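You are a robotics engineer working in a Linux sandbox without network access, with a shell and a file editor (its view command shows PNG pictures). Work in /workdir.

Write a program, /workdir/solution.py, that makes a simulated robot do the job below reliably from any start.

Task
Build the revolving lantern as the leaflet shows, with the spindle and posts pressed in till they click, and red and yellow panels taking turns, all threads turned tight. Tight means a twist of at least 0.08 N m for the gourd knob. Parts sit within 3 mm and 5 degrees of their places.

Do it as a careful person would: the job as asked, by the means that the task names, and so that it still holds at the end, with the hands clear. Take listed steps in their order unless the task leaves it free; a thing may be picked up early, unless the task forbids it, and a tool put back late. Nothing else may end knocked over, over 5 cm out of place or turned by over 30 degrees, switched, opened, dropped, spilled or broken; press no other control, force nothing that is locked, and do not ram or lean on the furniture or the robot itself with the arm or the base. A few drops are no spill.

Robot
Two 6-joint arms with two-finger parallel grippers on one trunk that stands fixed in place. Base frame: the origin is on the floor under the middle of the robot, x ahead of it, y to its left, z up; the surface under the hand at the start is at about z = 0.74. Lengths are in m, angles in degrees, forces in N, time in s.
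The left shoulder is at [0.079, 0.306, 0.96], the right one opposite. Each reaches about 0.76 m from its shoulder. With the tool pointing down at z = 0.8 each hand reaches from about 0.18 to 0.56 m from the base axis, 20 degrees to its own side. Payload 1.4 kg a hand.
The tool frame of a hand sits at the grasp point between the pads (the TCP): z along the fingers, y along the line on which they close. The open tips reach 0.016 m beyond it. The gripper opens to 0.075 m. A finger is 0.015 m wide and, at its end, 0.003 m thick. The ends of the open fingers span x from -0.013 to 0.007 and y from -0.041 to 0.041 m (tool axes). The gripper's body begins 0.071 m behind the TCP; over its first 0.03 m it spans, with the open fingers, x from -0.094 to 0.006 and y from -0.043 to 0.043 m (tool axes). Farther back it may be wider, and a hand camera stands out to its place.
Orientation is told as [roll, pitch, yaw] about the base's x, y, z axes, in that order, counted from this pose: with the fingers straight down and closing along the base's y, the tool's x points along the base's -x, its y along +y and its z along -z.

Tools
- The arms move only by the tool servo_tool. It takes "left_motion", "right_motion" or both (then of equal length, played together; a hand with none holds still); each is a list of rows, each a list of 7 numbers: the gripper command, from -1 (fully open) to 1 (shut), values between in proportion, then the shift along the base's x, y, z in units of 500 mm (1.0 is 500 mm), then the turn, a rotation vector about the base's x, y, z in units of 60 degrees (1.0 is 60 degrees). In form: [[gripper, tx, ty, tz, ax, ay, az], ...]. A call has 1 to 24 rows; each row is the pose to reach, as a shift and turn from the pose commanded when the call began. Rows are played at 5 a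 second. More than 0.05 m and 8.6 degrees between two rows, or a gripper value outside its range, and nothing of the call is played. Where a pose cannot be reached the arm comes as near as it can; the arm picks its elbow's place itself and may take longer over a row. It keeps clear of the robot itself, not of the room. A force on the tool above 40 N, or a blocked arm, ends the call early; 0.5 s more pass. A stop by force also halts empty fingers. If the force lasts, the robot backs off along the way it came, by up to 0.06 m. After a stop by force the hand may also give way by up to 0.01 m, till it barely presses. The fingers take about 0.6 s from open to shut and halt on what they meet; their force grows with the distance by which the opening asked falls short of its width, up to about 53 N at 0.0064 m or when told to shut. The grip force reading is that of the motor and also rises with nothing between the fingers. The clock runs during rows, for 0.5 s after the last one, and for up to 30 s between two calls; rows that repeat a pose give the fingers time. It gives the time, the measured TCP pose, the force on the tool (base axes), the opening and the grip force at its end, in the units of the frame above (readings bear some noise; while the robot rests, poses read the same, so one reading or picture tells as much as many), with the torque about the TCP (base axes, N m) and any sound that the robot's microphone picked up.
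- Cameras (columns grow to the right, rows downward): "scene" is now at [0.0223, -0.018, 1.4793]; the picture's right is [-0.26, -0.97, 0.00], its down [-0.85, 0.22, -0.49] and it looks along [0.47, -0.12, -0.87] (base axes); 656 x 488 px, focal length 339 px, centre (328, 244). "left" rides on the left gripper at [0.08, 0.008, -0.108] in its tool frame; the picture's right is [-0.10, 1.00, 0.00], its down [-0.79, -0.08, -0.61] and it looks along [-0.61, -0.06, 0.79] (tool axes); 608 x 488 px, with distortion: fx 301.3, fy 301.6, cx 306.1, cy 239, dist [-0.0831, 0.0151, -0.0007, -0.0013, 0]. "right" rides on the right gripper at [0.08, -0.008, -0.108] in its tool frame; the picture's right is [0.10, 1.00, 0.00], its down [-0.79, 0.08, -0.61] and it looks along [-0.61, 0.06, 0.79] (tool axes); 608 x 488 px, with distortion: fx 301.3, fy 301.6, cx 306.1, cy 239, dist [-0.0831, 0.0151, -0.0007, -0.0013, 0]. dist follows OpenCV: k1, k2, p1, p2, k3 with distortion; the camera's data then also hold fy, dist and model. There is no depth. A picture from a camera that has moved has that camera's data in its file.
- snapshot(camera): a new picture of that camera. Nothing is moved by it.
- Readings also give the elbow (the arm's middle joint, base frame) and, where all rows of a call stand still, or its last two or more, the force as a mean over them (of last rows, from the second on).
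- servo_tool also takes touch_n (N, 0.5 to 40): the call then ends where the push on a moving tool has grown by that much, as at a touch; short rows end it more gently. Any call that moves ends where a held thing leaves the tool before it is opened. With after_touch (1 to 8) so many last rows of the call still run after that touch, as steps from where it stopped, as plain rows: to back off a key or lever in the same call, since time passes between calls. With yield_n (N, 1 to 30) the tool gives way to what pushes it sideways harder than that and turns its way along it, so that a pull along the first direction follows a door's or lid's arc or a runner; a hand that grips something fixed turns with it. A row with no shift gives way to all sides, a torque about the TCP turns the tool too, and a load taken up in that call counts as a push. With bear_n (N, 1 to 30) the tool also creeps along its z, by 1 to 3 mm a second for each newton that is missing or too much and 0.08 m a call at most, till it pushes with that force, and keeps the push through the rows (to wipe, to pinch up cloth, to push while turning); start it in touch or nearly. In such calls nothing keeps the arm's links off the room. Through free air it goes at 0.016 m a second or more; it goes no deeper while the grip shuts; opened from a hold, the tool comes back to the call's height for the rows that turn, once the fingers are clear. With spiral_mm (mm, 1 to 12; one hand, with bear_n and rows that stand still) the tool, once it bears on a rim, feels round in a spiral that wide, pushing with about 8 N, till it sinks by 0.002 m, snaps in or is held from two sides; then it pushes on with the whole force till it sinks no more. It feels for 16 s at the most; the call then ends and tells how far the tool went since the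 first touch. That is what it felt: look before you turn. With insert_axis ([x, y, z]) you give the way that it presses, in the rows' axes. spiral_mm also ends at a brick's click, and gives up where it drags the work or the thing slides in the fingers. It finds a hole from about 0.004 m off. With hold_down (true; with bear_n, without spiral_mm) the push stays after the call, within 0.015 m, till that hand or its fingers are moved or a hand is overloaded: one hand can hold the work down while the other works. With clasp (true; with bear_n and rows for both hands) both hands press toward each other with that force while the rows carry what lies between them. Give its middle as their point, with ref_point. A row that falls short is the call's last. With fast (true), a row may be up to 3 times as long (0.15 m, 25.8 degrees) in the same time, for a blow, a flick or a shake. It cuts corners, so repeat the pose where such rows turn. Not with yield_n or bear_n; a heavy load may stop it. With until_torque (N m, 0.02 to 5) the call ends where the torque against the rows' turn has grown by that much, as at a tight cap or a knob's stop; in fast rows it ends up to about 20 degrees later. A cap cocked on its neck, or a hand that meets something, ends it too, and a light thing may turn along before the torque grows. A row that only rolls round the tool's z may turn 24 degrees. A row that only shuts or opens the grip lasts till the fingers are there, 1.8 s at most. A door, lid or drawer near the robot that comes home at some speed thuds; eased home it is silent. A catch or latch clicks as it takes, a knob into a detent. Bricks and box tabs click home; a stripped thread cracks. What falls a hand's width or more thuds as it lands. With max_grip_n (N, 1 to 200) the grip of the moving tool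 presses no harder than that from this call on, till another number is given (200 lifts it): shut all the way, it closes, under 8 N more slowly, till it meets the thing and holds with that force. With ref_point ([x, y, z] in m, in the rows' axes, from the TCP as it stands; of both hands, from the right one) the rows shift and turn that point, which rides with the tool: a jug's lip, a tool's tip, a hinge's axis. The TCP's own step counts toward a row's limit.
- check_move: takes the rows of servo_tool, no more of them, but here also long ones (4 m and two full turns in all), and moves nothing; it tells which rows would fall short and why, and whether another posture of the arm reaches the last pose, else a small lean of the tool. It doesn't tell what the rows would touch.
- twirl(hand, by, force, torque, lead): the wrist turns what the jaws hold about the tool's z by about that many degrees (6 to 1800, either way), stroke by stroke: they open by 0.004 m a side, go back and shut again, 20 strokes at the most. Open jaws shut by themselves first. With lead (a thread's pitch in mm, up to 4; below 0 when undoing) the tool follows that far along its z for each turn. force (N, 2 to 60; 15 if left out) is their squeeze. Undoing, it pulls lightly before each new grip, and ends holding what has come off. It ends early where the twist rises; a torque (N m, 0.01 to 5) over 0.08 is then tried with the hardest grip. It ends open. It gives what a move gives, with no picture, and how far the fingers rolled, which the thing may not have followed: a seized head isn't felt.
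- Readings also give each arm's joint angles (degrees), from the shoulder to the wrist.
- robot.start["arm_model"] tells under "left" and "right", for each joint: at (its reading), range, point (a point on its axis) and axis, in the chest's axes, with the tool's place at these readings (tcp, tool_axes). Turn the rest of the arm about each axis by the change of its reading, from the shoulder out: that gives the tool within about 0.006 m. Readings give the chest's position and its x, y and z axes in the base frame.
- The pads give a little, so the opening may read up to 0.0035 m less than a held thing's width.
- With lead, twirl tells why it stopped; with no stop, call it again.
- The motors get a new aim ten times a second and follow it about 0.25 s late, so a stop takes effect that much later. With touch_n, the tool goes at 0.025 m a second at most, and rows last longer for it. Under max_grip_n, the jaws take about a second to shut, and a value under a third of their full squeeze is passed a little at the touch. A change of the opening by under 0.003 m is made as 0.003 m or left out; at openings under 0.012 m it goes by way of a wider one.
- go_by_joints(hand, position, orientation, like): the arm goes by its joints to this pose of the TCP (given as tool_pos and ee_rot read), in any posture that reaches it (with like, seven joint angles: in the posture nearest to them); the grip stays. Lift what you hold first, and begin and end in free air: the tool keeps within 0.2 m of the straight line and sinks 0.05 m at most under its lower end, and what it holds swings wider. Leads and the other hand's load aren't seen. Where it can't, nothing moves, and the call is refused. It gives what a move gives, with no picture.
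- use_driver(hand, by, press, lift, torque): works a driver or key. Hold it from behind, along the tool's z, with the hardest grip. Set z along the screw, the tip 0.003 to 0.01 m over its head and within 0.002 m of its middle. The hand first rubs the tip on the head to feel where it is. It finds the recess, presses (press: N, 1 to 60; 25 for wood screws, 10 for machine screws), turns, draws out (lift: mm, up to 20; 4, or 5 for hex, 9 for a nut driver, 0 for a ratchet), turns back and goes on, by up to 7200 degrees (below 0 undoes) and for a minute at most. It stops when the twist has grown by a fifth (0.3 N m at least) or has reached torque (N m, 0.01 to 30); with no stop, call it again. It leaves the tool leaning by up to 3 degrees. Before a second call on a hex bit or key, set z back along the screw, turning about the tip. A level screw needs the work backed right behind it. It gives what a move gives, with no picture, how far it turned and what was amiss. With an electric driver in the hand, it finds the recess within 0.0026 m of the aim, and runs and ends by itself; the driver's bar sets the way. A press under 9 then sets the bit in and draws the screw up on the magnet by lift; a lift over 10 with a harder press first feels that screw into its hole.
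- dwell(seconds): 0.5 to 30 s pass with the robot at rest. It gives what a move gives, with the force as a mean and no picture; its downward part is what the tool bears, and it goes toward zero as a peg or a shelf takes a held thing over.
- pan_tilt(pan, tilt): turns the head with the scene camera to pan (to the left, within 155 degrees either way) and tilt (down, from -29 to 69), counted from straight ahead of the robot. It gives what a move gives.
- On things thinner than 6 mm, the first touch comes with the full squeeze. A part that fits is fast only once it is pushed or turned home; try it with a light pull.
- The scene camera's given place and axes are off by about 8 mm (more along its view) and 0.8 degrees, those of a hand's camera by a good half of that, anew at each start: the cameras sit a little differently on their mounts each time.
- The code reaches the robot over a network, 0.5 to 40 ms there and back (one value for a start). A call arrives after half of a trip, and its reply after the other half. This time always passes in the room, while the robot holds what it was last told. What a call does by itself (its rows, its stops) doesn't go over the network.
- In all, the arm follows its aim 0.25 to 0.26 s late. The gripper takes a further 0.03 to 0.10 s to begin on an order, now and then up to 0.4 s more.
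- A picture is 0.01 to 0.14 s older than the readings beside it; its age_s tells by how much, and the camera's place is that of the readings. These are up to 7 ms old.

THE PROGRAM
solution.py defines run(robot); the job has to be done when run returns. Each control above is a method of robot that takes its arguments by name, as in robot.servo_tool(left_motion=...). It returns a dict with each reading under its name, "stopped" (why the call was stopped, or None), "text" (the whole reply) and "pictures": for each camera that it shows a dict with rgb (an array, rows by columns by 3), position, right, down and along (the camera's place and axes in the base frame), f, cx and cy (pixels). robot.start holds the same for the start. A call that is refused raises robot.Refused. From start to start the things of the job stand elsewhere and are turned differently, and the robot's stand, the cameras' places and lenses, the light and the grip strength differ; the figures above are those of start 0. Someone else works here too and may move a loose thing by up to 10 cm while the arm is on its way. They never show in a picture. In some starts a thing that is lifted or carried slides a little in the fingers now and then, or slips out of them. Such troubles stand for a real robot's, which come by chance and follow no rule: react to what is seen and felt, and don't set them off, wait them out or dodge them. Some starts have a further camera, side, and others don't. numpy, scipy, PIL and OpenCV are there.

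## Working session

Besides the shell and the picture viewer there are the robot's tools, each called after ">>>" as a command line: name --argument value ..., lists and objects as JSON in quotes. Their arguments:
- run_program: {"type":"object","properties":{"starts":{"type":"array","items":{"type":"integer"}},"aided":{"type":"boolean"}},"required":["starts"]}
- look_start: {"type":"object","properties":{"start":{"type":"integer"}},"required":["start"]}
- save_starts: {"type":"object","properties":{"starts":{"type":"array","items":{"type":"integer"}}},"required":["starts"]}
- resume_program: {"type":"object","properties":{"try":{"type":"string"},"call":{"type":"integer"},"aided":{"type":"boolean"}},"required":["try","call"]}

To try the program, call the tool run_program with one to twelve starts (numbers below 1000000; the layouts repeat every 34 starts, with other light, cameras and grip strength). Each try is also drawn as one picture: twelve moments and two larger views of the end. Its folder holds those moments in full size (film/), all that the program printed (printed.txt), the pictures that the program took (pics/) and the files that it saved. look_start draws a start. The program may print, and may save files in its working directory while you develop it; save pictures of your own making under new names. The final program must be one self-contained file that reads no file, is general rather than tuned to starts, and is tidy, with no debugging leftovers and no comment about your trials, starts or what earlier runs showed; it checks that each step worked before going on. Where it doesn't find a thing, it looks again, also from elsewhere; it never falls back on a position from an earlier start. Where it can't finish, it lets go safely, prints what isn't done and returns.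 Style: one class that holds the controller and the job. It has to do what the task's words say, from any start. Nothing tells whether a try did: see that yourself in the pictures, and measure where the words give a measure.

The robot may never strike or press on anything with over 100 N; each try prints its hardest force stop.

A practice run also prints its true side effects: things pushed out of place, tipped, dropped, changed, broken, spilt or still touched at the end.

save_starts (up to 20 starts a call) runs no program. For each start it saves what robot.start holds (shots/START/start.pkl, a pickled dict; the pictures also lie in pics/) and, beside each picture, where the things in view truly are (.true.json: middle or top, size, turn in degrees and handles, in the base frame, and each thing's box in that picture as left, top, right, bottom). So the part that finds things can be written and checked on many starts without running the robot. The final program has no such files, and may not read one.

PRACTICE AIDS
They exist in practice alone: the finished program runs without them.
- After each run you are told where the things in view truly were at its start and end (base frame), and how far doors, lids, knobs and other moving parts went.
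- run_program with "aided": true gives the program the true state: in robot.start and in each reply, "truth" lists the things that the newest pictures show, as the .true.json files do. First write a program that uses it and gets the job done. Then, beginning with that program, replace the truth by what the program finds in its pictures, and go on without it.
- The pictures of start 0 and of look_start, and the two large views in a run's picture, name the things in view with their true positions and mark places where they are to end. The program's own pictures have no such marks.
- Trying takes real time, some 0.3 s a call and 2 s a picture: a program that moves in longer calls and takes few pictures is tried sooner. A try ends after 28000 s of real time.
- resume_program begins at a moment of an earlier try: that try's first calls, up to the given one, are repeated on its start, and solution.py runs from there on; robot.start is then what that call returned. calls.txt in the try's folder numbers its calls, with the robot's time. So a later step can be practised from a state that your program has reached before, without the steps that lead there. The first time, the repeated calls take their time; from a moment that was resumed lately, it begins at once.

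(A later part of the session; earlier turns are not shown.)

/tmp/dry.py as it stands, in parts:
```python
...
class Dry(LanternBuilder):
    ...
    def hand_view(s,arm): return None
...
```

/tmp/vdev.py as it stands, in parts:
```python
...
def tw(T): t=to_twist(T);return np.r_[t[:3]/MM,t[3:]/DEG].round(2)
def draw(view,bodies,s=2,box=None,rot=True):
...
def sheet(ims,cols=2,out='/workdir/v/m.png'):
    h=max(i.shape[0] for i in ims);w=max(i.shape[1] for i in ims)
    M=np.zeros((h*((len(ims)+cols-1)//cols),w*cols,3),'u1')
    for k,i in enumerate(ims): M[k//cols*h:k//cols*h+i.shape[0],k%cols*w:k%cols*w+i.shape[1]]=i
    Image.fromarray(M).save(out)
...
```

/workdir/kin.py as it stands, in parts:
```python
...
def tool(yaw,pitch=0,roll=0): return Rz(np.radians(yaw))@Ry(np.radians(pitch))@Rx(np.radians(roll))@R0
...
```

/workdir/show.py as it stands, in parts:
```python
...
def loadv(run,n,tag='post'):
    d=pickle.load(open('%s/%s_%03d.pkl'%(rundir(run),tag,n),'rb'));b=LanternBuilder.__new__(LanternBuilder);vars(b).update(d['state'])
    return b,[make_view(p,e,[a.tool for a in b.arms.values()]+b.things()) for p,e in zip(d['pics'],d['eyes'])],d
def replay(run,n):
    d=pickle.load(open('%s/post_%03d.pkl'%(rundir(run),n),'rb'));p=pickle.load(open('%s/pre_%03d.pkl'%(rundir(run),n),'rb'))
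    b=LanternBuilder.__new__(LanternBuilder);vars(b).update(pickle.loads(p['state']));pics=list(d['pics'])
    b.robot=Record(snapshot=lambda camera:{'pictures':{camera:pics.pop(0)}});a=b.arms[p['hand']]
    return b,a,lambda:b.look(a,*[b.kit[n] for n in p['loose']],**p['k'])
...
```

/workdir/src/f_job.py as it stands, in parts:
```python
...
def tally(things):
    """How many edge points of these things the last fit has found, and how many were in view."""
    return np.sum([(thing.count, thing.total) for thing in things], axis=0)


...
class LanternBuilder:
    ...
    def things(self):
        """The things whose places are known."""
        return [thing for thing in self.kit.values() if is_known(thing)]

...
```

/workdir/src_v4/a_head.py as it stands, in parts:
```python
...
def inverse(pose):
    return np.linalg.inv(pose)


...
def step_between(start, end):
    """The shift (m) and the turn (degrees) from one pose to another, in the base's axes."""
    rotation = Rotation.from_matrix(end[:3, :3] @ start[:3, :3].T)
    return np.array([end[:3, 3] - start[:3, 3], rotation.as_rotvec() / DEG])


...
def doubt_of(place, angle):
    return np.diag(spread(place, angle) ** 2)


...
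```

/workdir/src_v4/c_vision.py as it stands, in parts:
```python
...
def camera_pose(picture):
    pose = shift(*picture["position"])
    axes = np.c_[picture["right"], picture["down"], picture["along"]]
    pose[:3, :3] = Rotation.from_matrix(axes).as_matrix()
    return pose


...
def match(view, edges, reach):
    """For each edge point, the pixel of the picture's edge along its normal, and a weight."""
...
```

```bash
cd /workdir && grep "TROUBLE\|SLID" runs/02[45]*/log.txt | cut -c1-200; grep -B14 -A10 -m1 TROUBLE runs/025_start248/log.txt | cut -c1-220
```

```text
runs/024_start205/log.txt:SLID post 5 [-0.54 -0.09  0.9  -0.12  0.26 -0.03]
runs/024_start213/log.txt:SLID post 5 [-0.81 -0.07  0.8  -0.08  0.24  0.01]
runs/024_start216/log.txt:TROUBLE the ring is not where it was ['mount', 'fetch', 'take', 'confirm']
runs/024_start216/log.txt:TROUBLE the ring is not where it was ['mount', 'fetch', 'take', 'confirm']
runs/024_start216/log.txt:SLID post 6 [-0.63 -0.16 -3.43  0.17  0.82 -0.13]
runs/024_start216/log.txt:SLID panel 1 [ 2.38 -0.17  2.79  0.68  0.06 -0.13]
runs/024_start216/log.txt:SLID crown [-1.94  0.14  0.69  0.79 13.81 -0.  ]
runs/024_start228/log.txt:TROUBLE the fingers have missed the ring ['mount', 'fetch', 'prepare', 'relocate', 'take']
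runs/024_start228/log.txt:SLID post 5 [ 0.64 -0.09  0.08 -0.13 -0.42  0.01]
runs/024_start228/log.txt:SLID post 5 [ 1.18  0.15  1.72  0.12 -0.05 -0.18]
runs/025_start240/log.txt:TROUBLE the fingers have missed the knob ['clear_site', 'stand_knob', 'relocate', 'take']
runs/025_start240/log.txt:TROUBLE no hand can bring the knob to its place ['clear_site', 'stand_knob', 'prepare']
runs/025_start240/log.txt:TROUBLE the fingers have missed the base ['mount', 'place_base', 'relocate', 'take']
runs/025_start240/log.txt:TROUBLE the fingers have missed the base ['mount', 'place_base', 'relocate', 'take']
runs/025_start240/log.txt:TROUBLE the fingers have missed the base ['mount', 'place_base', 'relocate', 'take']
runs/025_start240/log.txt:TROUBLE the fingers have missed the base ['mount', 'place_base', 'relocate', 'take']
runs/025_start240/log.txt:TROUBLE the fingers have missed the base ['mount', 'place_base', 'relocate', 'take']
runs/025_start240/log.txt:TROUBLE the fingers have missed the base ['mount', 'place_base', 'relocate', 'take']
runs/025_start241/log.txt:SLID crown [-1.71 -0.14  1.62 -0.98 13.64 -0.29]
runs/025_start242/log.txt:TROUBLE the fingers have missed the knob ['clear_site', 'stand_knob', 'relocate', 'take']
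runs/025_start242/log.txt:TROUBLE the fingers have missed the knob ['clear_site', 'stand_knob', 'prepare', 'relocate', 'take']
runs/025_start242/log.txt:TROUBLE the fingers have missed the base ['mount', 'place_base', 'relocate', 'take']
runs/025_start242/log.txt:TROUBLE the fingers have missed the base ['mount', 'place_base', 'relocate', 'take']
runs/025_start242/log.txt:TROUBLE the fingers have missed the base ['mount', 'place_base', 'relocate', 'take']
runs/025_start242/log.txt:TROUBLE the fingers have missed the base ['mount', 'place_base', 'relocate', 'take']
runs/025_start242/log.txt:TROUBLE the fingers have missed the base ['mount', 'place_base', 'relocate', 'take']
runs/025_start242/log.txt:TROUBLE the fingers have missed the base ['mount', 'place_base', 'relocate', 'take']
runs/025_start244/log.txt:TROUBLE the post 4 does not click in ['mount', 'press']
runs/025_start244/log.txt:SLID post 4 [  0.16  -0.32   5.6   -0.35 -16.1    0.16]
runs/025_start244/log.txt:SLID post 4 [-0.05  0.51 -5.04  1.33 -1.89 -0.53]
runs/025_start244/log.txt:TROUBLE the left hand was stopped on its way ['mount', 'fetch', 'take', 'travel', 'try_travel']
runs/025_start245/log.txt:SLID post 4 [ 0.19 -0.2  -0.25 -0.16 -0.05  0.06]
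runs/025_start245/log.txt:SLID post 6 [ 0.46 -0.16 -0.59 -0.82  0.12  0.27]
runs/025_start245/log.txt:SLID post 6 [-1.05 -0.16  0.67  0.14 -1.17 -0.06]
runs/025_start245/log.txt:TROUBLE the panel 1 is not seen in its place ['mount', 'fetch', 'take', 'confirm']
runs/025_start245/log.txt:TROUBLE the panel 6 does not seem to sit right ['mount']
runs/025_start245/log.txt:TROUBLE the knob is not where it was ['screw_knob', 'start_knob', 'fetch', 'take', 'confirm']
runs/025_start245/log.txt:SLID knob [ 0.94  0.1  -2.09  0.39  0.75 -0.06]
runs/025_start248/log.txt:SLID spindle [-9.27 -0.2   1.99  0.07  0.5  -0.01]
runs/025_start248/log.txt:SLID ring [-0.07 -0.01  1.12 -0.22 -1.5   0.11]
runs/025_start248/log.txt:TROUBLE the base is not where it was ['mount', 'let_go', 'let_go', 'confirm']
runs/025_start248/log.txt:SLID post 6 [-0.73 -0.43  0.04 -0.47 -0.55  0.19]
runs/025_start252/log.txt:TROUBLE the ring is not where it was ['mount', 'fetch', 'take', 'confirm']
runs/025_start252/log.txt:TROUBLE the ring is not where it was ['mount', 'fetch', 'take', 'confirm']
runs/025_start255/log.txt:SLID post 5 [ 1.06 -0.08  2.12 -0.15 -0.    0.01]
runs/025_start255/log.txt:SLID panel 4 [ 3.01 -0.36 -4.68  0.09  0.   -0.47]
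runs/025_start255/log.txt:SLID knob [ 0.93 -0.21 -1.84 -0.01 -1.78  0.07]
runs/025_start259/log.txt:TROUBLE the post 4 does not seem to sit right ['mount']
runs/025_start259/log.txt:TROUBLE the base is not where it was ['mount', 'enter', 'confirm']
runs/025_start259/log.txt:TROUBLE the base is nowhere to be seen ['mount', 'seek', 'scan']
runs/025_start259/log.txt:TROUBLE the base is nowhere to be seen ['mount', 'seek', 'scan']
runs/025_start259/log.txt:TROUBLE the base is nowhere to be seen ['mount', 'seek', 'scan']
runs/025_start259/log.txt:TROUBLE the base is nowhere to be seen ['mount', 'seek', 'scan']
runs/025_start259/log.txt:TROUBLE the post 4 does not go home ['put_back', 'lower']
runs/025_start259/log.txt:SLID post 4 [ 1.24 -0.13 -0.92 -0.22 -0.94 -0.02]
runs/025_start261/log.txt:TROUBLE the ring does not go home ['mount', 'lower']
runs/025_start261/log.txt:SLID post 6 [ 3.06 -0.02  2.19 -0.03 -0.36  0.03]
runs/025_start261/log.txt:SLID post 6 [ 0.33 -0.12  3.23  0.2   2.27  0.01]
runs/025_start261/log.txt:SLID post 6 [ 2.75  0.03  3.78 -0.2   4.61  0.13]
runs/025_start261/log.txt:SLID post 6 [ 3.99 -0.06  9.03 -0.01  3.99  0.09]
runs/025_start264/log.txt:SLID spindle [-7.29 -0.02  1.01 -0.06  2.97  0.1 ]
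runs/025_start264/log.txt:SLID post 1 [-3.02 -0.4   1.64 -0.73  0.23  0.62]
runs/025_start270/log.txt:TROUBLE the spindle does not go in ['mount', 'enter']
runs/025_start270/log.txt:SLID crown [ 1.86 -0.19 -0.48 -0.84 -7.88 -1.46]
runs/025_start270/log.txt:SLID knob [-0.14 -0.08 -2.47  0.32  1.07 -0.03]
LOOK #198 left 0.57s tool[-0.05 -0.3   0.34  0.02 -0.01  0.05] grip[ 0.11 -0.16  0.02 -0.17  0.09  0.05] all 0.64 base:0.76/582(0.4) panelrack:0.75/280(1.2) post3:0.73/249(0.4)
  #199 t200.7  l 1rows g0 d[ 0.5 -1.4 -5.6] r[-0.6  0.3  0. ] -> [405.9 -65.  901.8] F[-1.2, 0.1, -0.4] M[0.07, -0.02, 0.0] w17.3  
  #200 t201.4  l 1rows g0 d[-0.2 -0.5  0.6] r[-0.   0.  -0.2] -> [405.5 -65.3 903.5] F[-0.3, 1.1, 0.0] M[-0.03, 0.0, 0.01] w17.3  
  #201 t202.7  l 4rows g0 d[ -0.1  -0.4 -13.7] r[ 0.1 -0.1 -0.2] -> [405.6 -66.5 892.5] F[1.0, -1.9, 0.1] M[0.04, 0.02, -0.02] w17.3  
rel post 3 [-0.14 -1.32  7.15 -0.23 -0.01 -0.1 ] seen 0.73
  #202 t203.7  l 2rows g0 d[-0.1 -0.1 -8.2] r[ 0.  0. -0.] -> [405.7 -66.5 885.1] F[-0.8, 0.5, 1.3] M[0.02, 0.04, -0.01] w17.3  
  #203 t205.0  l 4rows g0 d[-16.9  18.4 -41.5] r[ 6.1  5.6 -0. ] -> [405.8 -65.5 883.8] F[-3.1, 3.8, 10.0] M[-0.07, -0.14, -0.01] w17.3  
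  #204 t205.9  l 2rows g0 d[ -6.5   6.9 -15.3] r[ 2.   1.9 -0. ] -> [404.8 -65.9 882.2] F[-3.0, 3.2, 13.1] M[-0.21, -0.33, -0.06] w17.3  {'heard': 'snap'}
rel post 3 [-0.75  1.3  -3.47  0.57  0.04 -0.35] seen 0.73
  #205 t207.1  l 3rows g0 d[ 23.5 -25.3  60.8] r[-8.1 -7.5  0. ] -> [404.5 -68.1 885.2] F[3.7, -4.4, 1.4] M[0.01, -0.01, -0.03] w17.3  
  #206 t208.1  l 1rows g30 d[0. 0. 0.] r[0. 0. 0.] -> [406.1 -67.5 885.1] F[0.6, -0.5, -0.6] M[-0.01, 0.01, 0.01] w30.2  
  #207 t209.0  l 2rows g30 d[ 1.3 -1.2 54.3] r[-0.2 -0.1 -0.3] -> [406.7 -67.5 938. ] F[-2.0, 0.6, 0.2] M[0.01, 0.0, -0.01] w30.2  
LOOK #209 left 0.42s tool[ 0. -0.  0. -0. -0. -0.]  all 0.39 base:0.52/542(0.0) panelrack:0.68/284(0.0) post3:0.31/271(0.0)
FIND base False 1.4s seen 0.13/210 [309.61 -54.8  740.06  -0.02  -0.01 -14.7 ]
TROUBLE the base is not where it was ['mount', 'let_go', 'let_go', 'confirm']
=== MARK trouble call 209 t 209.0
  #210 t214.9  l 18rows g30 d[-191.6  580.9   60.1] r[ 1.2 13.  89. ] -> [ 218.2  514.1 1002.7] F[0.8, 1.3, 1.1] M[0.01, 0.02, 0.06] w30.2  
  #211 t218.2  r 14rows g75 d[-108.6 -299.   125.4] r[ -2.6  28.3 -96.2] -> [ 214.  -538.5 1004.6] F[-0.4, 0.2, -0.2] M[-0.02, -0.03, 0.03] w74.7  
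FIND base True 0.6s seen 0.74/166 [308.66 -54.53 740.     0.     0.   -15.13]
=== MARK post 3 call 212 t 218.2
PLAN post 4 1 0.0s cost 1.3 left [508.82 324.01 872.86 -10.57 -18.1  -60.09] [219.57 -28.82 885.36  -7.88 -18.95 -44.66]
  #213 t222.5  l 15rows g30 d[ 296.  -194.1  -76. ] r[  -7.1  -13.  -104.6] -> [508.9 318.4 926.7] F[-1.2, -0.5, -0.2] M[0.03, 0.03, 0.04] w30.2  
LOOK #214 left 0.25s tool[-0.01 -0.18  0.78  0.02  0.    0.01]  all 0.77 base:0.81/381(0.7) crown:0.92/541(0.9) postrack:0.81/195(1.5) panelrack:0.85/20(0.6) post4:0.61/135(1.3)
  #215 t223.5  l 1rows g30 d[ 2.2  2.  -6.4] r[ 0.3 -0.   0.8] -> [512.9 319.9 920.6] F[6.1, -0.4, 2.3] M[0.01, 0.04, 0.0] w30.2  
  #216 t224.6  l 3rows g30 d[ -0.4   0.5 -46.9] r[0.4 0.2 0.3] -> [513.7 321.1 874.4] F[-2.0, -0.6, -1.0] M[0.0, 0.0, 0.02] w30.2  
```

```bash
cd /workdir && cat show.py; python3 show.py 025_start248 "[209]"
```

```text
from vdev import *
def rundir(r): return glob.glob('/workdir/runs/%s*'%r)[0]
def loadv(run,n,tag='post'):
    d=pickle.load(open('%s/%s_%03d.pkl'%(rundir(run),tag,n),'rb'));b=LanternBuilder.__new__(LanternBuilder);vars(b).update(d['state'])
    return b,[make_view(p,e,[a.tool for a in b.arms.values()]+b.things()) for p,e in zip(d['pics'],d['eyes'])],d
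def replay(run,n):
    d=pickle.load(open('%s/post_%03d.pkl'%(rundir(run),n),'rb'));p=pickle.load(open('%s/pre_%03d.pkl'%(rundir(run),n),'rb'))
    b=LanternBuilder.__new__(LanternBuilder);vars(b).update(pickle.loads(p['state']));pics=list(d['pics'])
    b.robot=Record(snapshot=lambda camera:{'pictures':{camera:pics.pop(0)}});a=b.arms[p['hand']]
    return b,a,lambda:b.look(a,*[b.kit[n] for n in p['loose']],**p['k'])
if __name__=='__main__':
    ims=[];opt=dict(s=1,box=None,cols=3,raw=0,tag='post',only=None,at=None,m=25);opt.update(eval('dict(%s)'%(sys.argv[3] if len(sys.argv)>3 else '')))
    for n in eval(sys.argv[2]):
        b,vs,d=loadv(sys.argv[1],n,opt['tag'])
        for k,v in enumerate(vs):
            if opt['only'] not in(None,k): continue
            box=opt['box'] if not opt['at'] else around(v,b.kit[opt['at']],opt['m'])
            im=draw(v,[] if opt['raw'] else v.bodies,opt['s'],box,v.eye.parent is not None);cv2.putText(im,str(n),(5,20),0,.6,(255,255,0),2);ims.append(im)
    sheet(ims,opt['cols'])
```

View /workdir/v/m.png

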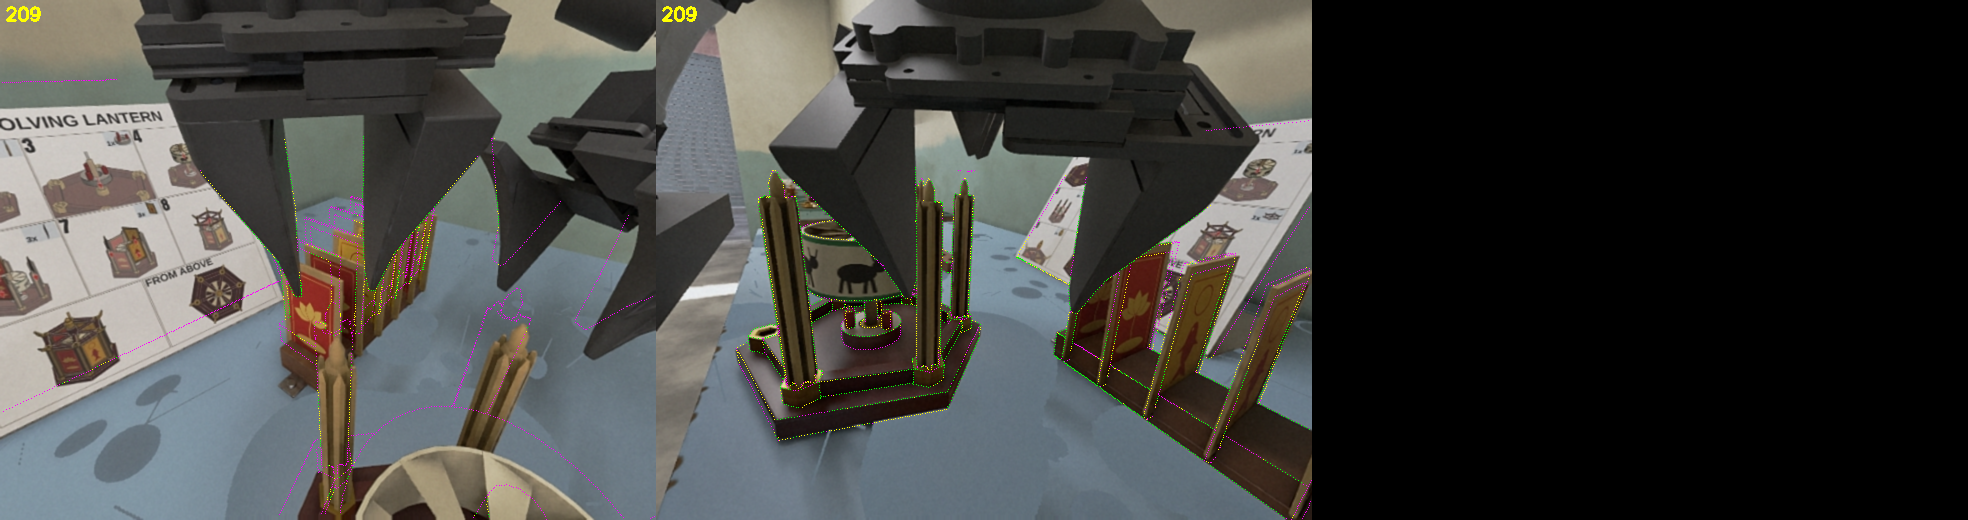

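```bash
cd /workdir && cat > t44.py <<'EOF'
from show import *
b,vs,d=loadv('025_start248',209)
for p,h in zip(d['pics'],('left','right')):
    a=b.arms[h];print(h,{k:v for k,v in p.items() if k in('age_s',)},tw(inverse(a.read@a.mount)@camera_pose(p)),a.joints.round(1))
b,a,go=replay('025_start248',209)
v=b.hand_view(a);T=a.tool.pose.copy();a.tool.doubt=doubt_of(15,5)
around=[t for t in b.things() if t.kind not in('trunk','leaflet')]
fit([(v,around)],[a.tool],search=True);print(tw(inverse(T)@a.tool.pose),tally(around));sheet([draw(v,v.bodies,1)],1)
print(step_between(T,a.tool.pose)*[[1000],[1]])
EOF
python3 t44.py; sed -n '200,212p' runs/025_start248/calls.txt | cut -c1-150
```

```text
left {'age_s': 0.081} [ 0.43 -0.13  0.91  0.03  0.03  0.01] [46.5 57.8 27.3 79.2 90.7  4.3]
right {'age_s': 0.086} [-0.12 -0.21 -0.45  0.03  0.15  0.04] [  1.1 -11.1 141.2  24.2  61.9 -37.9]
[-12.27   0.69 -10.07   0.24  -2.73  -0.19] [656. 987.]
[[ 6.401 -5.148 13.602]
 [-2.136 -1.726  0.138]]
200 201.4 s servo_tool
201 202.7 s servo_tool
202 203.7 s servo_tool
203 205.0 s servo_tool
204 205.9 s servo_tool
205 207.1 s servo_tool
206 208.1 s servo_tool
207 209.0 s servo_tool
208 209.0 s snapshot
209 209.1 s snapshot
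210 214.9 s servo_tool
211 218.2 s servo_tool
212 218.2 s snapshot
```

```bash
cd /workdir && cat > t45.py <<'EOF'
import glob,re,numpy as np
A=[]
for f in sorted(glob.glob('/workdir/runs/02[45]_start*/log.txt')):
    if '240' in f or '242' in f: continue
    for l in open(f):
        m=re.match(r'LOOK #(\d+) (\w+) .*? tool\[(.*?)\].*? all ([\d.]+)',l)
        if m:
            t=np.array(m.group(3).split(),float);n=int(m.group(1));al=float(m.group(4));A.append((n,*t,al))
            if n>70 and (np.linalg.norm(t[:3])>4 or np.linalg.norm(t[3:])>.9 or al<.52) and not('259' in f and n>285): print(f.split('/')[-2][-3:],n,m.group(2),t,al)
A=np.array(A);B=A[A[:,0]>70];print(len(B),np.percentile(abs(B[:,1:7]),[50,90,99],axis=0).round(2),np.percentile(B[:,7],[1,5,25,50]))
EOF
python3 t45.py
```

```text
205 74 left [ 0.91  5.01  4.16 -0.3   0.4   0.05] 0.78
205 338 right [ 0.98 -0.2   0.33  0.15  0.23 -0.22] 0.48
205 341 right [-0.03 -0.22 -0.35  0.19  0.29 -0.32] 0.46
205 365 right [-0.53  0.   -1.84 -0.05  0.05 -0.01] 0.47
205 369 right [-0.26 -0.02 -0.66  0.07  0.02 -0.03] 0.44
205 390 right [-0.7   0.27 -1.6   0.11  0.06 -0.08] 0.45
205 393 right [-0.32 -0.15 -0.57  0.11 -0.08 -0.05] 0.49
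213 304 right [ 2.41 -0.68  1.59  0.31  0.33 -0.35] 0.49
213 307 right [-0.1  -0.4  -1.11  0.24  0.24 -0.25] 0.51
213 327 right [ 0.  0.  0. -0. -0.  0.] 0.4
216 287 right [ 0.12  0.44 -0.38  0.07  0.04 -0.06] 0.49
216 291 right [ 0.5  -0.19  1.06  0.27  0.02 -0.16] 0.49
216 319 right [ 0.  0.  0. -0.  0.  0.] 0.4
216 345 right [-1.26 -0.09 -2.44  0.19  0.04 -0.14] 0.51
216 349 right [-0.58 -0.23 -0.78  0.35 -0.05 -0.2 ] 0.49
216 370 right [-0.22 -0.02 -0.53  0.08 -0.02 -0.05] 0.43
228 77 right [ 2.63  1.94  3.57 -0.15  0.87 -0.18] 0.52
228 314 right [ 0.69  0.51  1.23 -0.06  0.09  0.01] 0.46
228 317 right [ 0.65 -0.22  0.87  0.22  0.13 -0.16] 0.49
241 274 right [ 1.13  0.21  2.13  0.02  0.   -0.01] 0.43
241 278 right [-0.09  0.1  -0.47 -0.09 -0.05  0.06] 0.44
241 300 right [-0.86 -0.13 -1.72 -0.09  0.06  0.05] 0.46
241 304 right [-0.19  0.08 -0.49  0.03  0.03 -0.01] 0.46
241 329 right [-0.1   0.1  -0.08 -0.04  0.03  0.02] 0.43
241 333 right [ 0.09 -0.03  0.01 -0.12  0.04  0.06] 0.41
241 362 right [-0.7   0.33 -1.04 -0.04  0.02  0.03] 0.51
244 298 right [1.03 0.06 0.86 0.05 0.13 0.02] 0.47
244 302 right [ 0.52 -0.04  0.75  0.18  0.15 -0.09] 0.47
244 322 right [-0.9   0.12 -1.63 -0.2  -0.01  0.09] 0.5
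244 326 right [-0.11  0.14 -0.59  0.08  0.01 -0.04] 0.42
244 354 right [ 0.2  -0.37  0.25  0.26  0.01 -0.13] 0.5
244 378 right [-0.8   0.09 -2.44  0.05 -0.02 -0.05] 0.44
245 75 left [ 8.65  4.43 -1.56  0.05  0.61 -0.08] 0.76
245 242 left [ 3.66 -0.05  1.9   0.02  0.37 -0.03] 0.62
245 350 right [ 0. -0. -0. -0. -0. -0.] 0.29
245 354 right [-1.04  0.41 -2.69 -0.07  0.    0.01] 0.46
245 356 right [ 0.95  0.01  1.07  0.13  0.12 -0.13] 0.51
245 359 right [-0.18 -0.17 -0.1   0.23  0.08 -0.2 ] 0.48
245 379 right [-0.31  0.42 -1.1  -0.1   0.    0.03] 0.44
245 383 right [-0.  0.  0. -0.  0.  0.] 0.39
245 542 right [ 0.07  0.11  0.09  0.02  0.04 -0.01] 0.51
248 209 left [ 0. -0.  0. -0. -0. -0.] 0.39
248 305 right [ 0.2   0.28  0.37  0.04  0.05 -0.04] 0.5
248 387 right [ 0.22  0.16  0.39  0.04 -0.06 -0.02] 0.4
248 391 right [-0.59  0.01 -1.12  0.05  0.   -0.03] 0.51
252 305 right [ 0.54  0.97  1.46 -0.12  0.06  0.03] 0.47
252 309 right [ 1.15 -0.33  1.25  0.17  0.22 -0.09] 0.49
255 329 right [ 0.49  0.27  0.59  0.07  0.11 -0.06] 0.48
255 332 right [ 0.77 -0.22  0.84  0.24  0.21 -0.14] 0.49
259 100 right [ 2.47 -0.88 -0.43 -0.38  0.85  0.55] 0.82
261 80 right [ 3.16 -0.05  5.34 -0.99  1.06  0.39] 0.76
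261 361 right [ 0.05  0.19  0.24  0.12  0.07 -0.09] 0.47
261 364 right [ 0.34 -0.2   0.28  0.2   0.1  -0.13] 0.47
261 387 right [ 1.27  0.37  0.73  0.12  0.1  -0.11] 0.49
261 412 right [-1.56 -0.16 -3.41  0.11 -0.06 -0.06] 0.49
261 415 right [-0.06 -0.18 -0.11  0.24 -0.01 -0.12] 0.5
261 436 right [-0.58  0.02 -1.14 -0.1   0.02  0.05] 0.49
264 77 right [-2.98  3.52  2.04 -0.5   0.2   0.46] 0.5
264 363 right [ 0.12 -0.25 -0.08  0.14  0.04 -0.15] 0.51
270 361 right [ 0.78  0.29  0.72  0.02  0.11 -0.04] 0.43
270 365 right [ 0.64 -0.33  0.98  0.2   0.05 -0.14] 0.46
270 389 right [-1.14  0.02 -2.25 -0.03 -0.02  0.01] 0.44
270 392 right [-0.01  0.05 -0.23  0.08  0.05 -0.04] 0.41
270 416 right [-0.78  0.08 -1.51  0.1   0.05 -0.07] 0.47
270 419 right [-0.2  -0.12 -0.23  0.27 -0.04 -0.14] 0.49
1263 [[0.22 0.22 0.27 0.05 0.05 0.04]
 [0.79 0.68 0.93 0.14 0.14 0.13]
 [2.28 1.47 2.44 0.36 0.34 0.33]] [0.34 0.49 0.66 0.72]
```

```bash
cd /workdir && python3 show.py 025_start245 "[350,354,383]" "s=2,box=(120,100,540,520)"; grep "LOOK #350\|LOOK #354\|LOOK #383" runs/025_start245/log.txt | cut -c1-250
```

```text
LOOK #350 right 0.15s tool[ 0. -0. -0. -0. -0. -0.]  all 0.29 panelrack:0.12/42(0.0) panel1:0.06/113(0.0)
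LOOK #354 right 0.18s tool[-1.04  0.41 -2.69 -0.07  0.    0.01]  all 0.46 base:0.53/142(1.7) panelrack:0.49/185(3.0) panel1:0.94/117(5.4)
LOOK #383 right 0.18s tool[-0.  0.  0. -0.  0.  0.]  all 0.39 base:0.61/67(0.0) panelrack:0.74/236(0.0) panel2:0.78/147(0.0)
```

View /workdir/v/m.png

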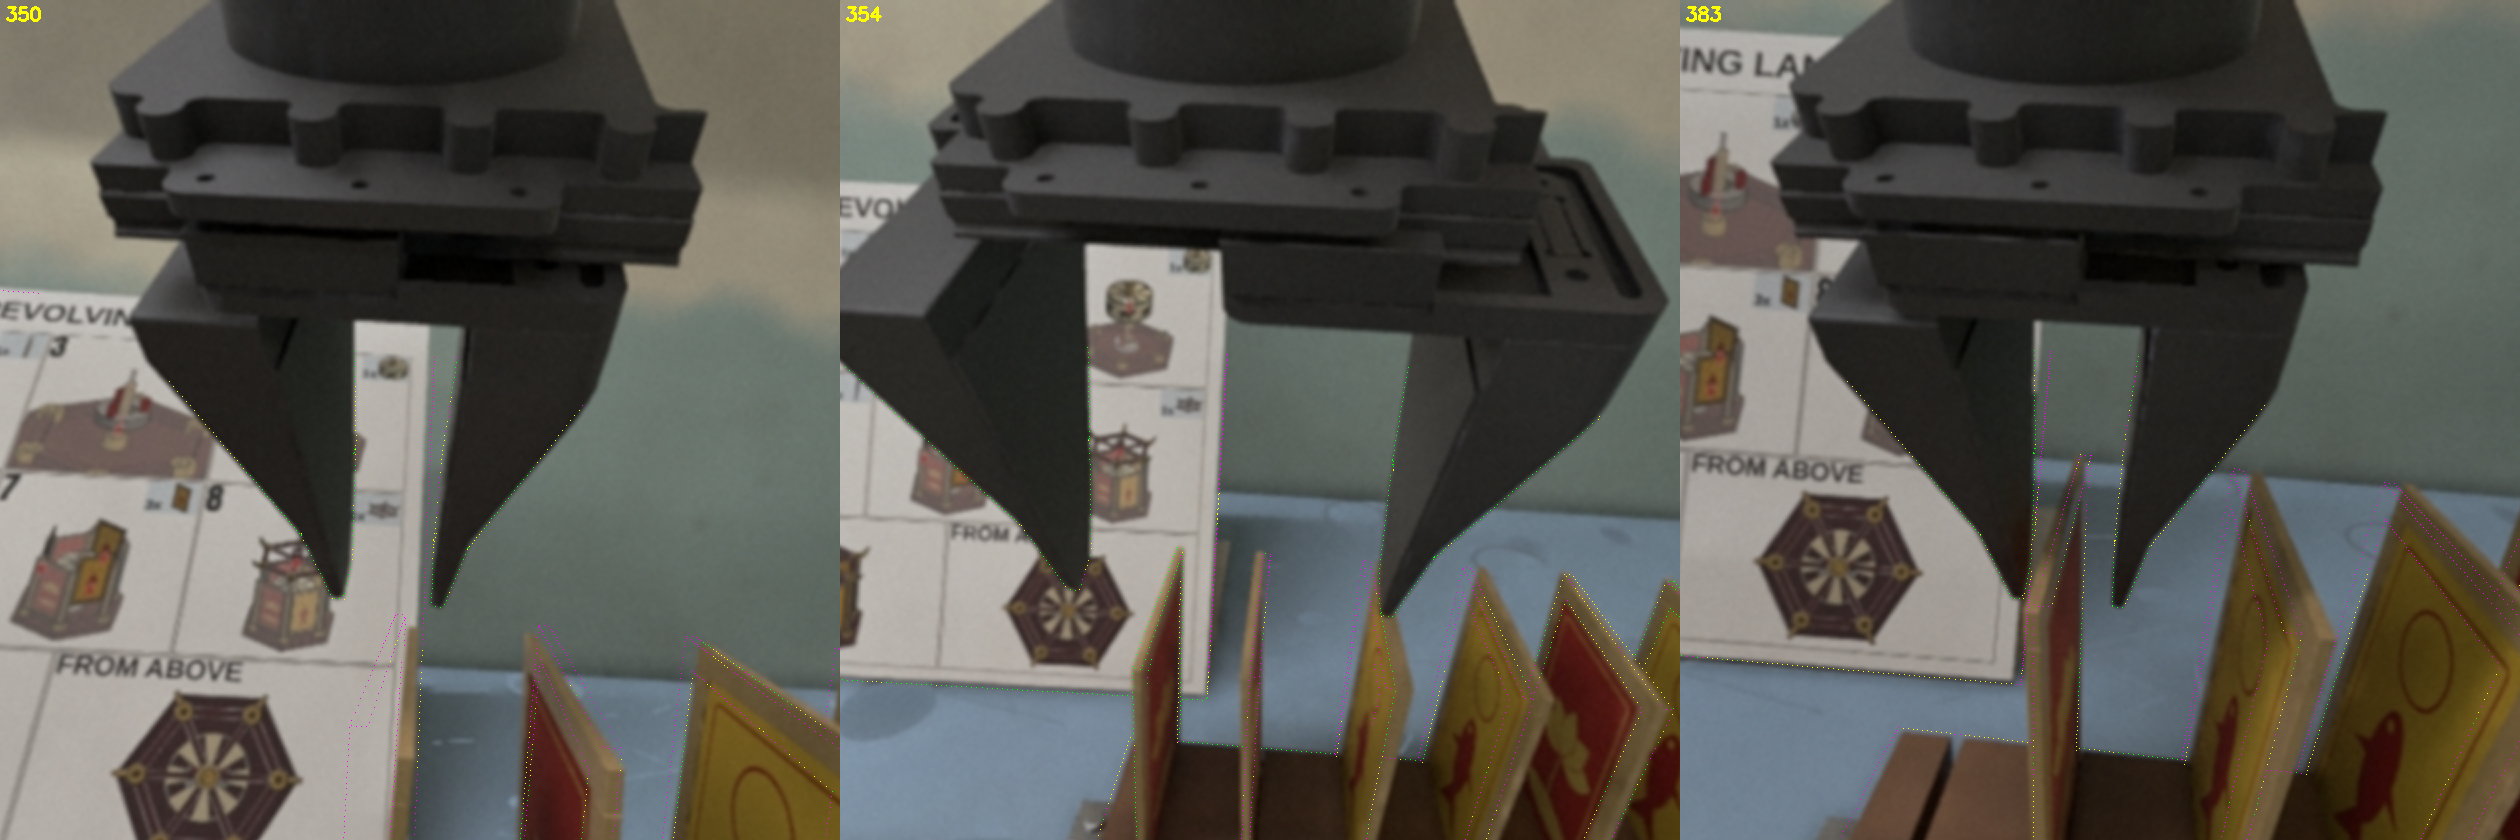

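```bash
cd /workdir && for r in 024_start216 025_start252; do grep -B5 -A4 "TROUBLE the ring" runs/$r/log.txt | grep -v "^  #" | cut -c1-200; echo; done; grep -B6 -A8 "TROUBLE the knob" runs/025_start245/log.txt | cut -c1-200
```

```text
=== MARK spindle call 53 t 67.6
PLAN ring 1 0.1s cost 7.2 right [ 318.04 -625.31  759.     16.85   12.38 -106.39] [ 302.67 -111.58  777.03  -15.53   13.27   98.07]
LOOK #55 right 0.17s tool[ 3.79  7.05 -1.08 -0.3   0.42 -0.38]  all 0.53 rotor:0.92/225(1.8) panelrack:0.44/16(0.3) ring:0.01/163(0.2)
FIND ring True 0.4s seen 0.68/147 [ 340.65 -688.6   740.     -0.      0.     43.52]
TROUBLE the ring is not where it was ['mount', 'fetch', 'take', 'confirm']
=== MARK trouble call 55 t 73.1
PLAN ring 1 0.0s cost 7.5 right [ 340.65 -688.6   759.     21.4     8.54 -135.09] [ 302.67 -111.58  777.03    3.3    17.8   -20.85]
LOOK #58 right 0.13s tool[ 0.25 -0.87  1.84  0.01  0.29 -0.05]  all 0.45 rotor:0.88/146(0.4) ring:0.05/155(1.4)
FIND ring True 0.5s seen 0.72/164 [ 348.46 -708.42  740.      0.     -0.     45.41]
TROUBLE the ring is not where it was ['mount', 'fetch', 'take', 'confirm']
=== MARK trouble call 58 t 76.2
PLAN ring 1 0.0s cost 7.7 right [ 348.46 -708.42  759.     23.44    6.37 -147.99] [ 302.67 -111.58  777.03    3.3    17.8   -20.85]
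LOOK #60 right 0.14s tool[-0.87 -0.56  0.11 -0.01  0.11  0.06]  all 0.69 rotor:0.78/118(0.7) ring:0.62/157(1.0)

PLAN ring 1 0.0s cost 8.5 right [ 584.89 -145.48  758.99  -20.44    9.46  129.04] [319.29 -58.84 777.03 -18.32  11.27 115.71]
LOOK #57 right 0.19s tool[-1.2   0.67  0.12 -0.49  0.81 -0.26]  all 0.54 base:0.73/147(2.5) rotor:0.97/40(0.5) panelrack:0.56/181(1.7) ring:0.01/155(0.5)
FIND ring True 0.5s seen 0.66/71 [ 528.83 -111.19  740.     -0.      0.     99.95]
TROUBLE the ring is not where it was ['mount', 'fetch', 'take', 'confirm']
=== MARK trouble call 57 t 77.5
PLAN ring 1 0.0s cost 7.9 right [ 528.83 -111.19  759.    -18.03   11.5   113.85] [321.74 -59.52 777.03 -18.26  11.32 115.36]
LOOK #59 right 0.17s tool[ 1.17 -0.99 -0.62 -0.26 -0.14 -0.01]  all 0.58 base:0.70/367(4.6) rotor:0.00/13(0.0) panelrack:0.62/120(2.1) ring:0.07/162(1.7)
FIND ring True 0.4s seen 0.66/165 [ 514.78 -101.86  740.      0.      0.    100.26]
TROUBLE the ring is not where it was ['mount', 'fetch', 'take', 'confirm']
=== MARK trouble call 59 t 79.5
PLAN ring 1 0.0s cost 7.8 right [ 514.78 -101.86  759.    -18.08   11.46  114.16] [317.12 -59.38 777.03 -18.25  11.34 115.19]
LOOK #61 right 0.18s tool[-0.14 -0.23  0.34  0.01 -0.12 -0.02]  all 0.73 base:0.73/382(0.5) rotor:0.89/19(2.4) panelrack:0.80/93(0.6) ring:0.67/163(0.4)

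LOOK #540 right 0.16s tool[ 0.14  0.26  0.05 -0.06  0.04 -0.02]  all 0.71 base:0.61/225(0.7) panelrack:0.96/143(1.6) knob:0.90/77(2.6)
FIND knob True 1.3s seen 0.88/64 [ 301.66 -420.87  740.     -0.     -0.      0.2 ]
PLAN knob 1 0.0s cost 2.6 right [ 300.51 -420.21  762.81   -2.08   -7.82  -29.75] [323.04 -59.65 962.36   2.8   -7.65  41.24]
  #541 t571.5  r 4rows g50 d[ 16.8 -49.7 -83.6] r[ -2.3  -3.3 -23.6] -> [ 300.7 -425.9  797.7] F[2.2, -1.0, -1.0] M[0.03, 0.06, 0.05] w49.9  
LOOK #542 right 0.14s tool[ 0.07  0.11  0.09  0.02  0.04 -0.01]  all 0.51 panelrack:0.92/153(1.5) knob:0.00/121(0.0)
FIND knob True 1.4s seen 0.68/75 [ 299.12 -508.34  740.     -0.     -0.      0.29]
TROUBLE the knob is not where it was ['screw_knob', 'start_knob', 'fetch', 'take', 'confirm']
=== MARK trouble call 542 t 571.5
  #543 t574.1  r 3rows g75 d[ 5.9  2.7 47.9] r[ 1.1  2.7 -7.9] -> [ 303.2 -422.4  840. ] F[1.0, 0.0, 0.1] M[0.01, 0.02, -0.02] w75.0  
LOOK #544 right 0.13s tool[-0.12  0.   -0.37 -0.02  0.01  0.01]  all 0.92 panelrack:0.95/183(1.0) knob:0.85/93(0.4)
FIND knob True 1.3s seen 0.84/65 [ 299.03 -507.95  740.     -0.      0.      0.29]
PLAN knob 1 0.0s cost 2.6 right [ 298.09 -507.02  762.81   -3.12   -7.59  -44.64] [323.04 -59.65 962.36   2.8   -7.65  41.24]
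  #545 t576.8  r 4rows g50 d[ -7.2 -87.1 -46.6] r[-1.9 -2.5 -7.1] -> [ 296.3 -510.6  795.3] F[-0.6, 1.6, -0.6] M[-0.01, -0.01, 0.0] w49.9  
LOOK #546 right 0.10s tool[-0.08  0.06  0.53  0.03  0.06  0.01]  all 0.89 panelrack:0.93/180(1.5) knob:0.82/125(0.6)
  #547 t577.7  r 1rows g50 d[-0.2  1.  -5.4] r[-0.1 -0.2  0.1] -> [ 298.4 -510.6  791.3] F[0.1, -0.3, 0.8] M[0.01, -0.03, 0.05] w49.9  
```

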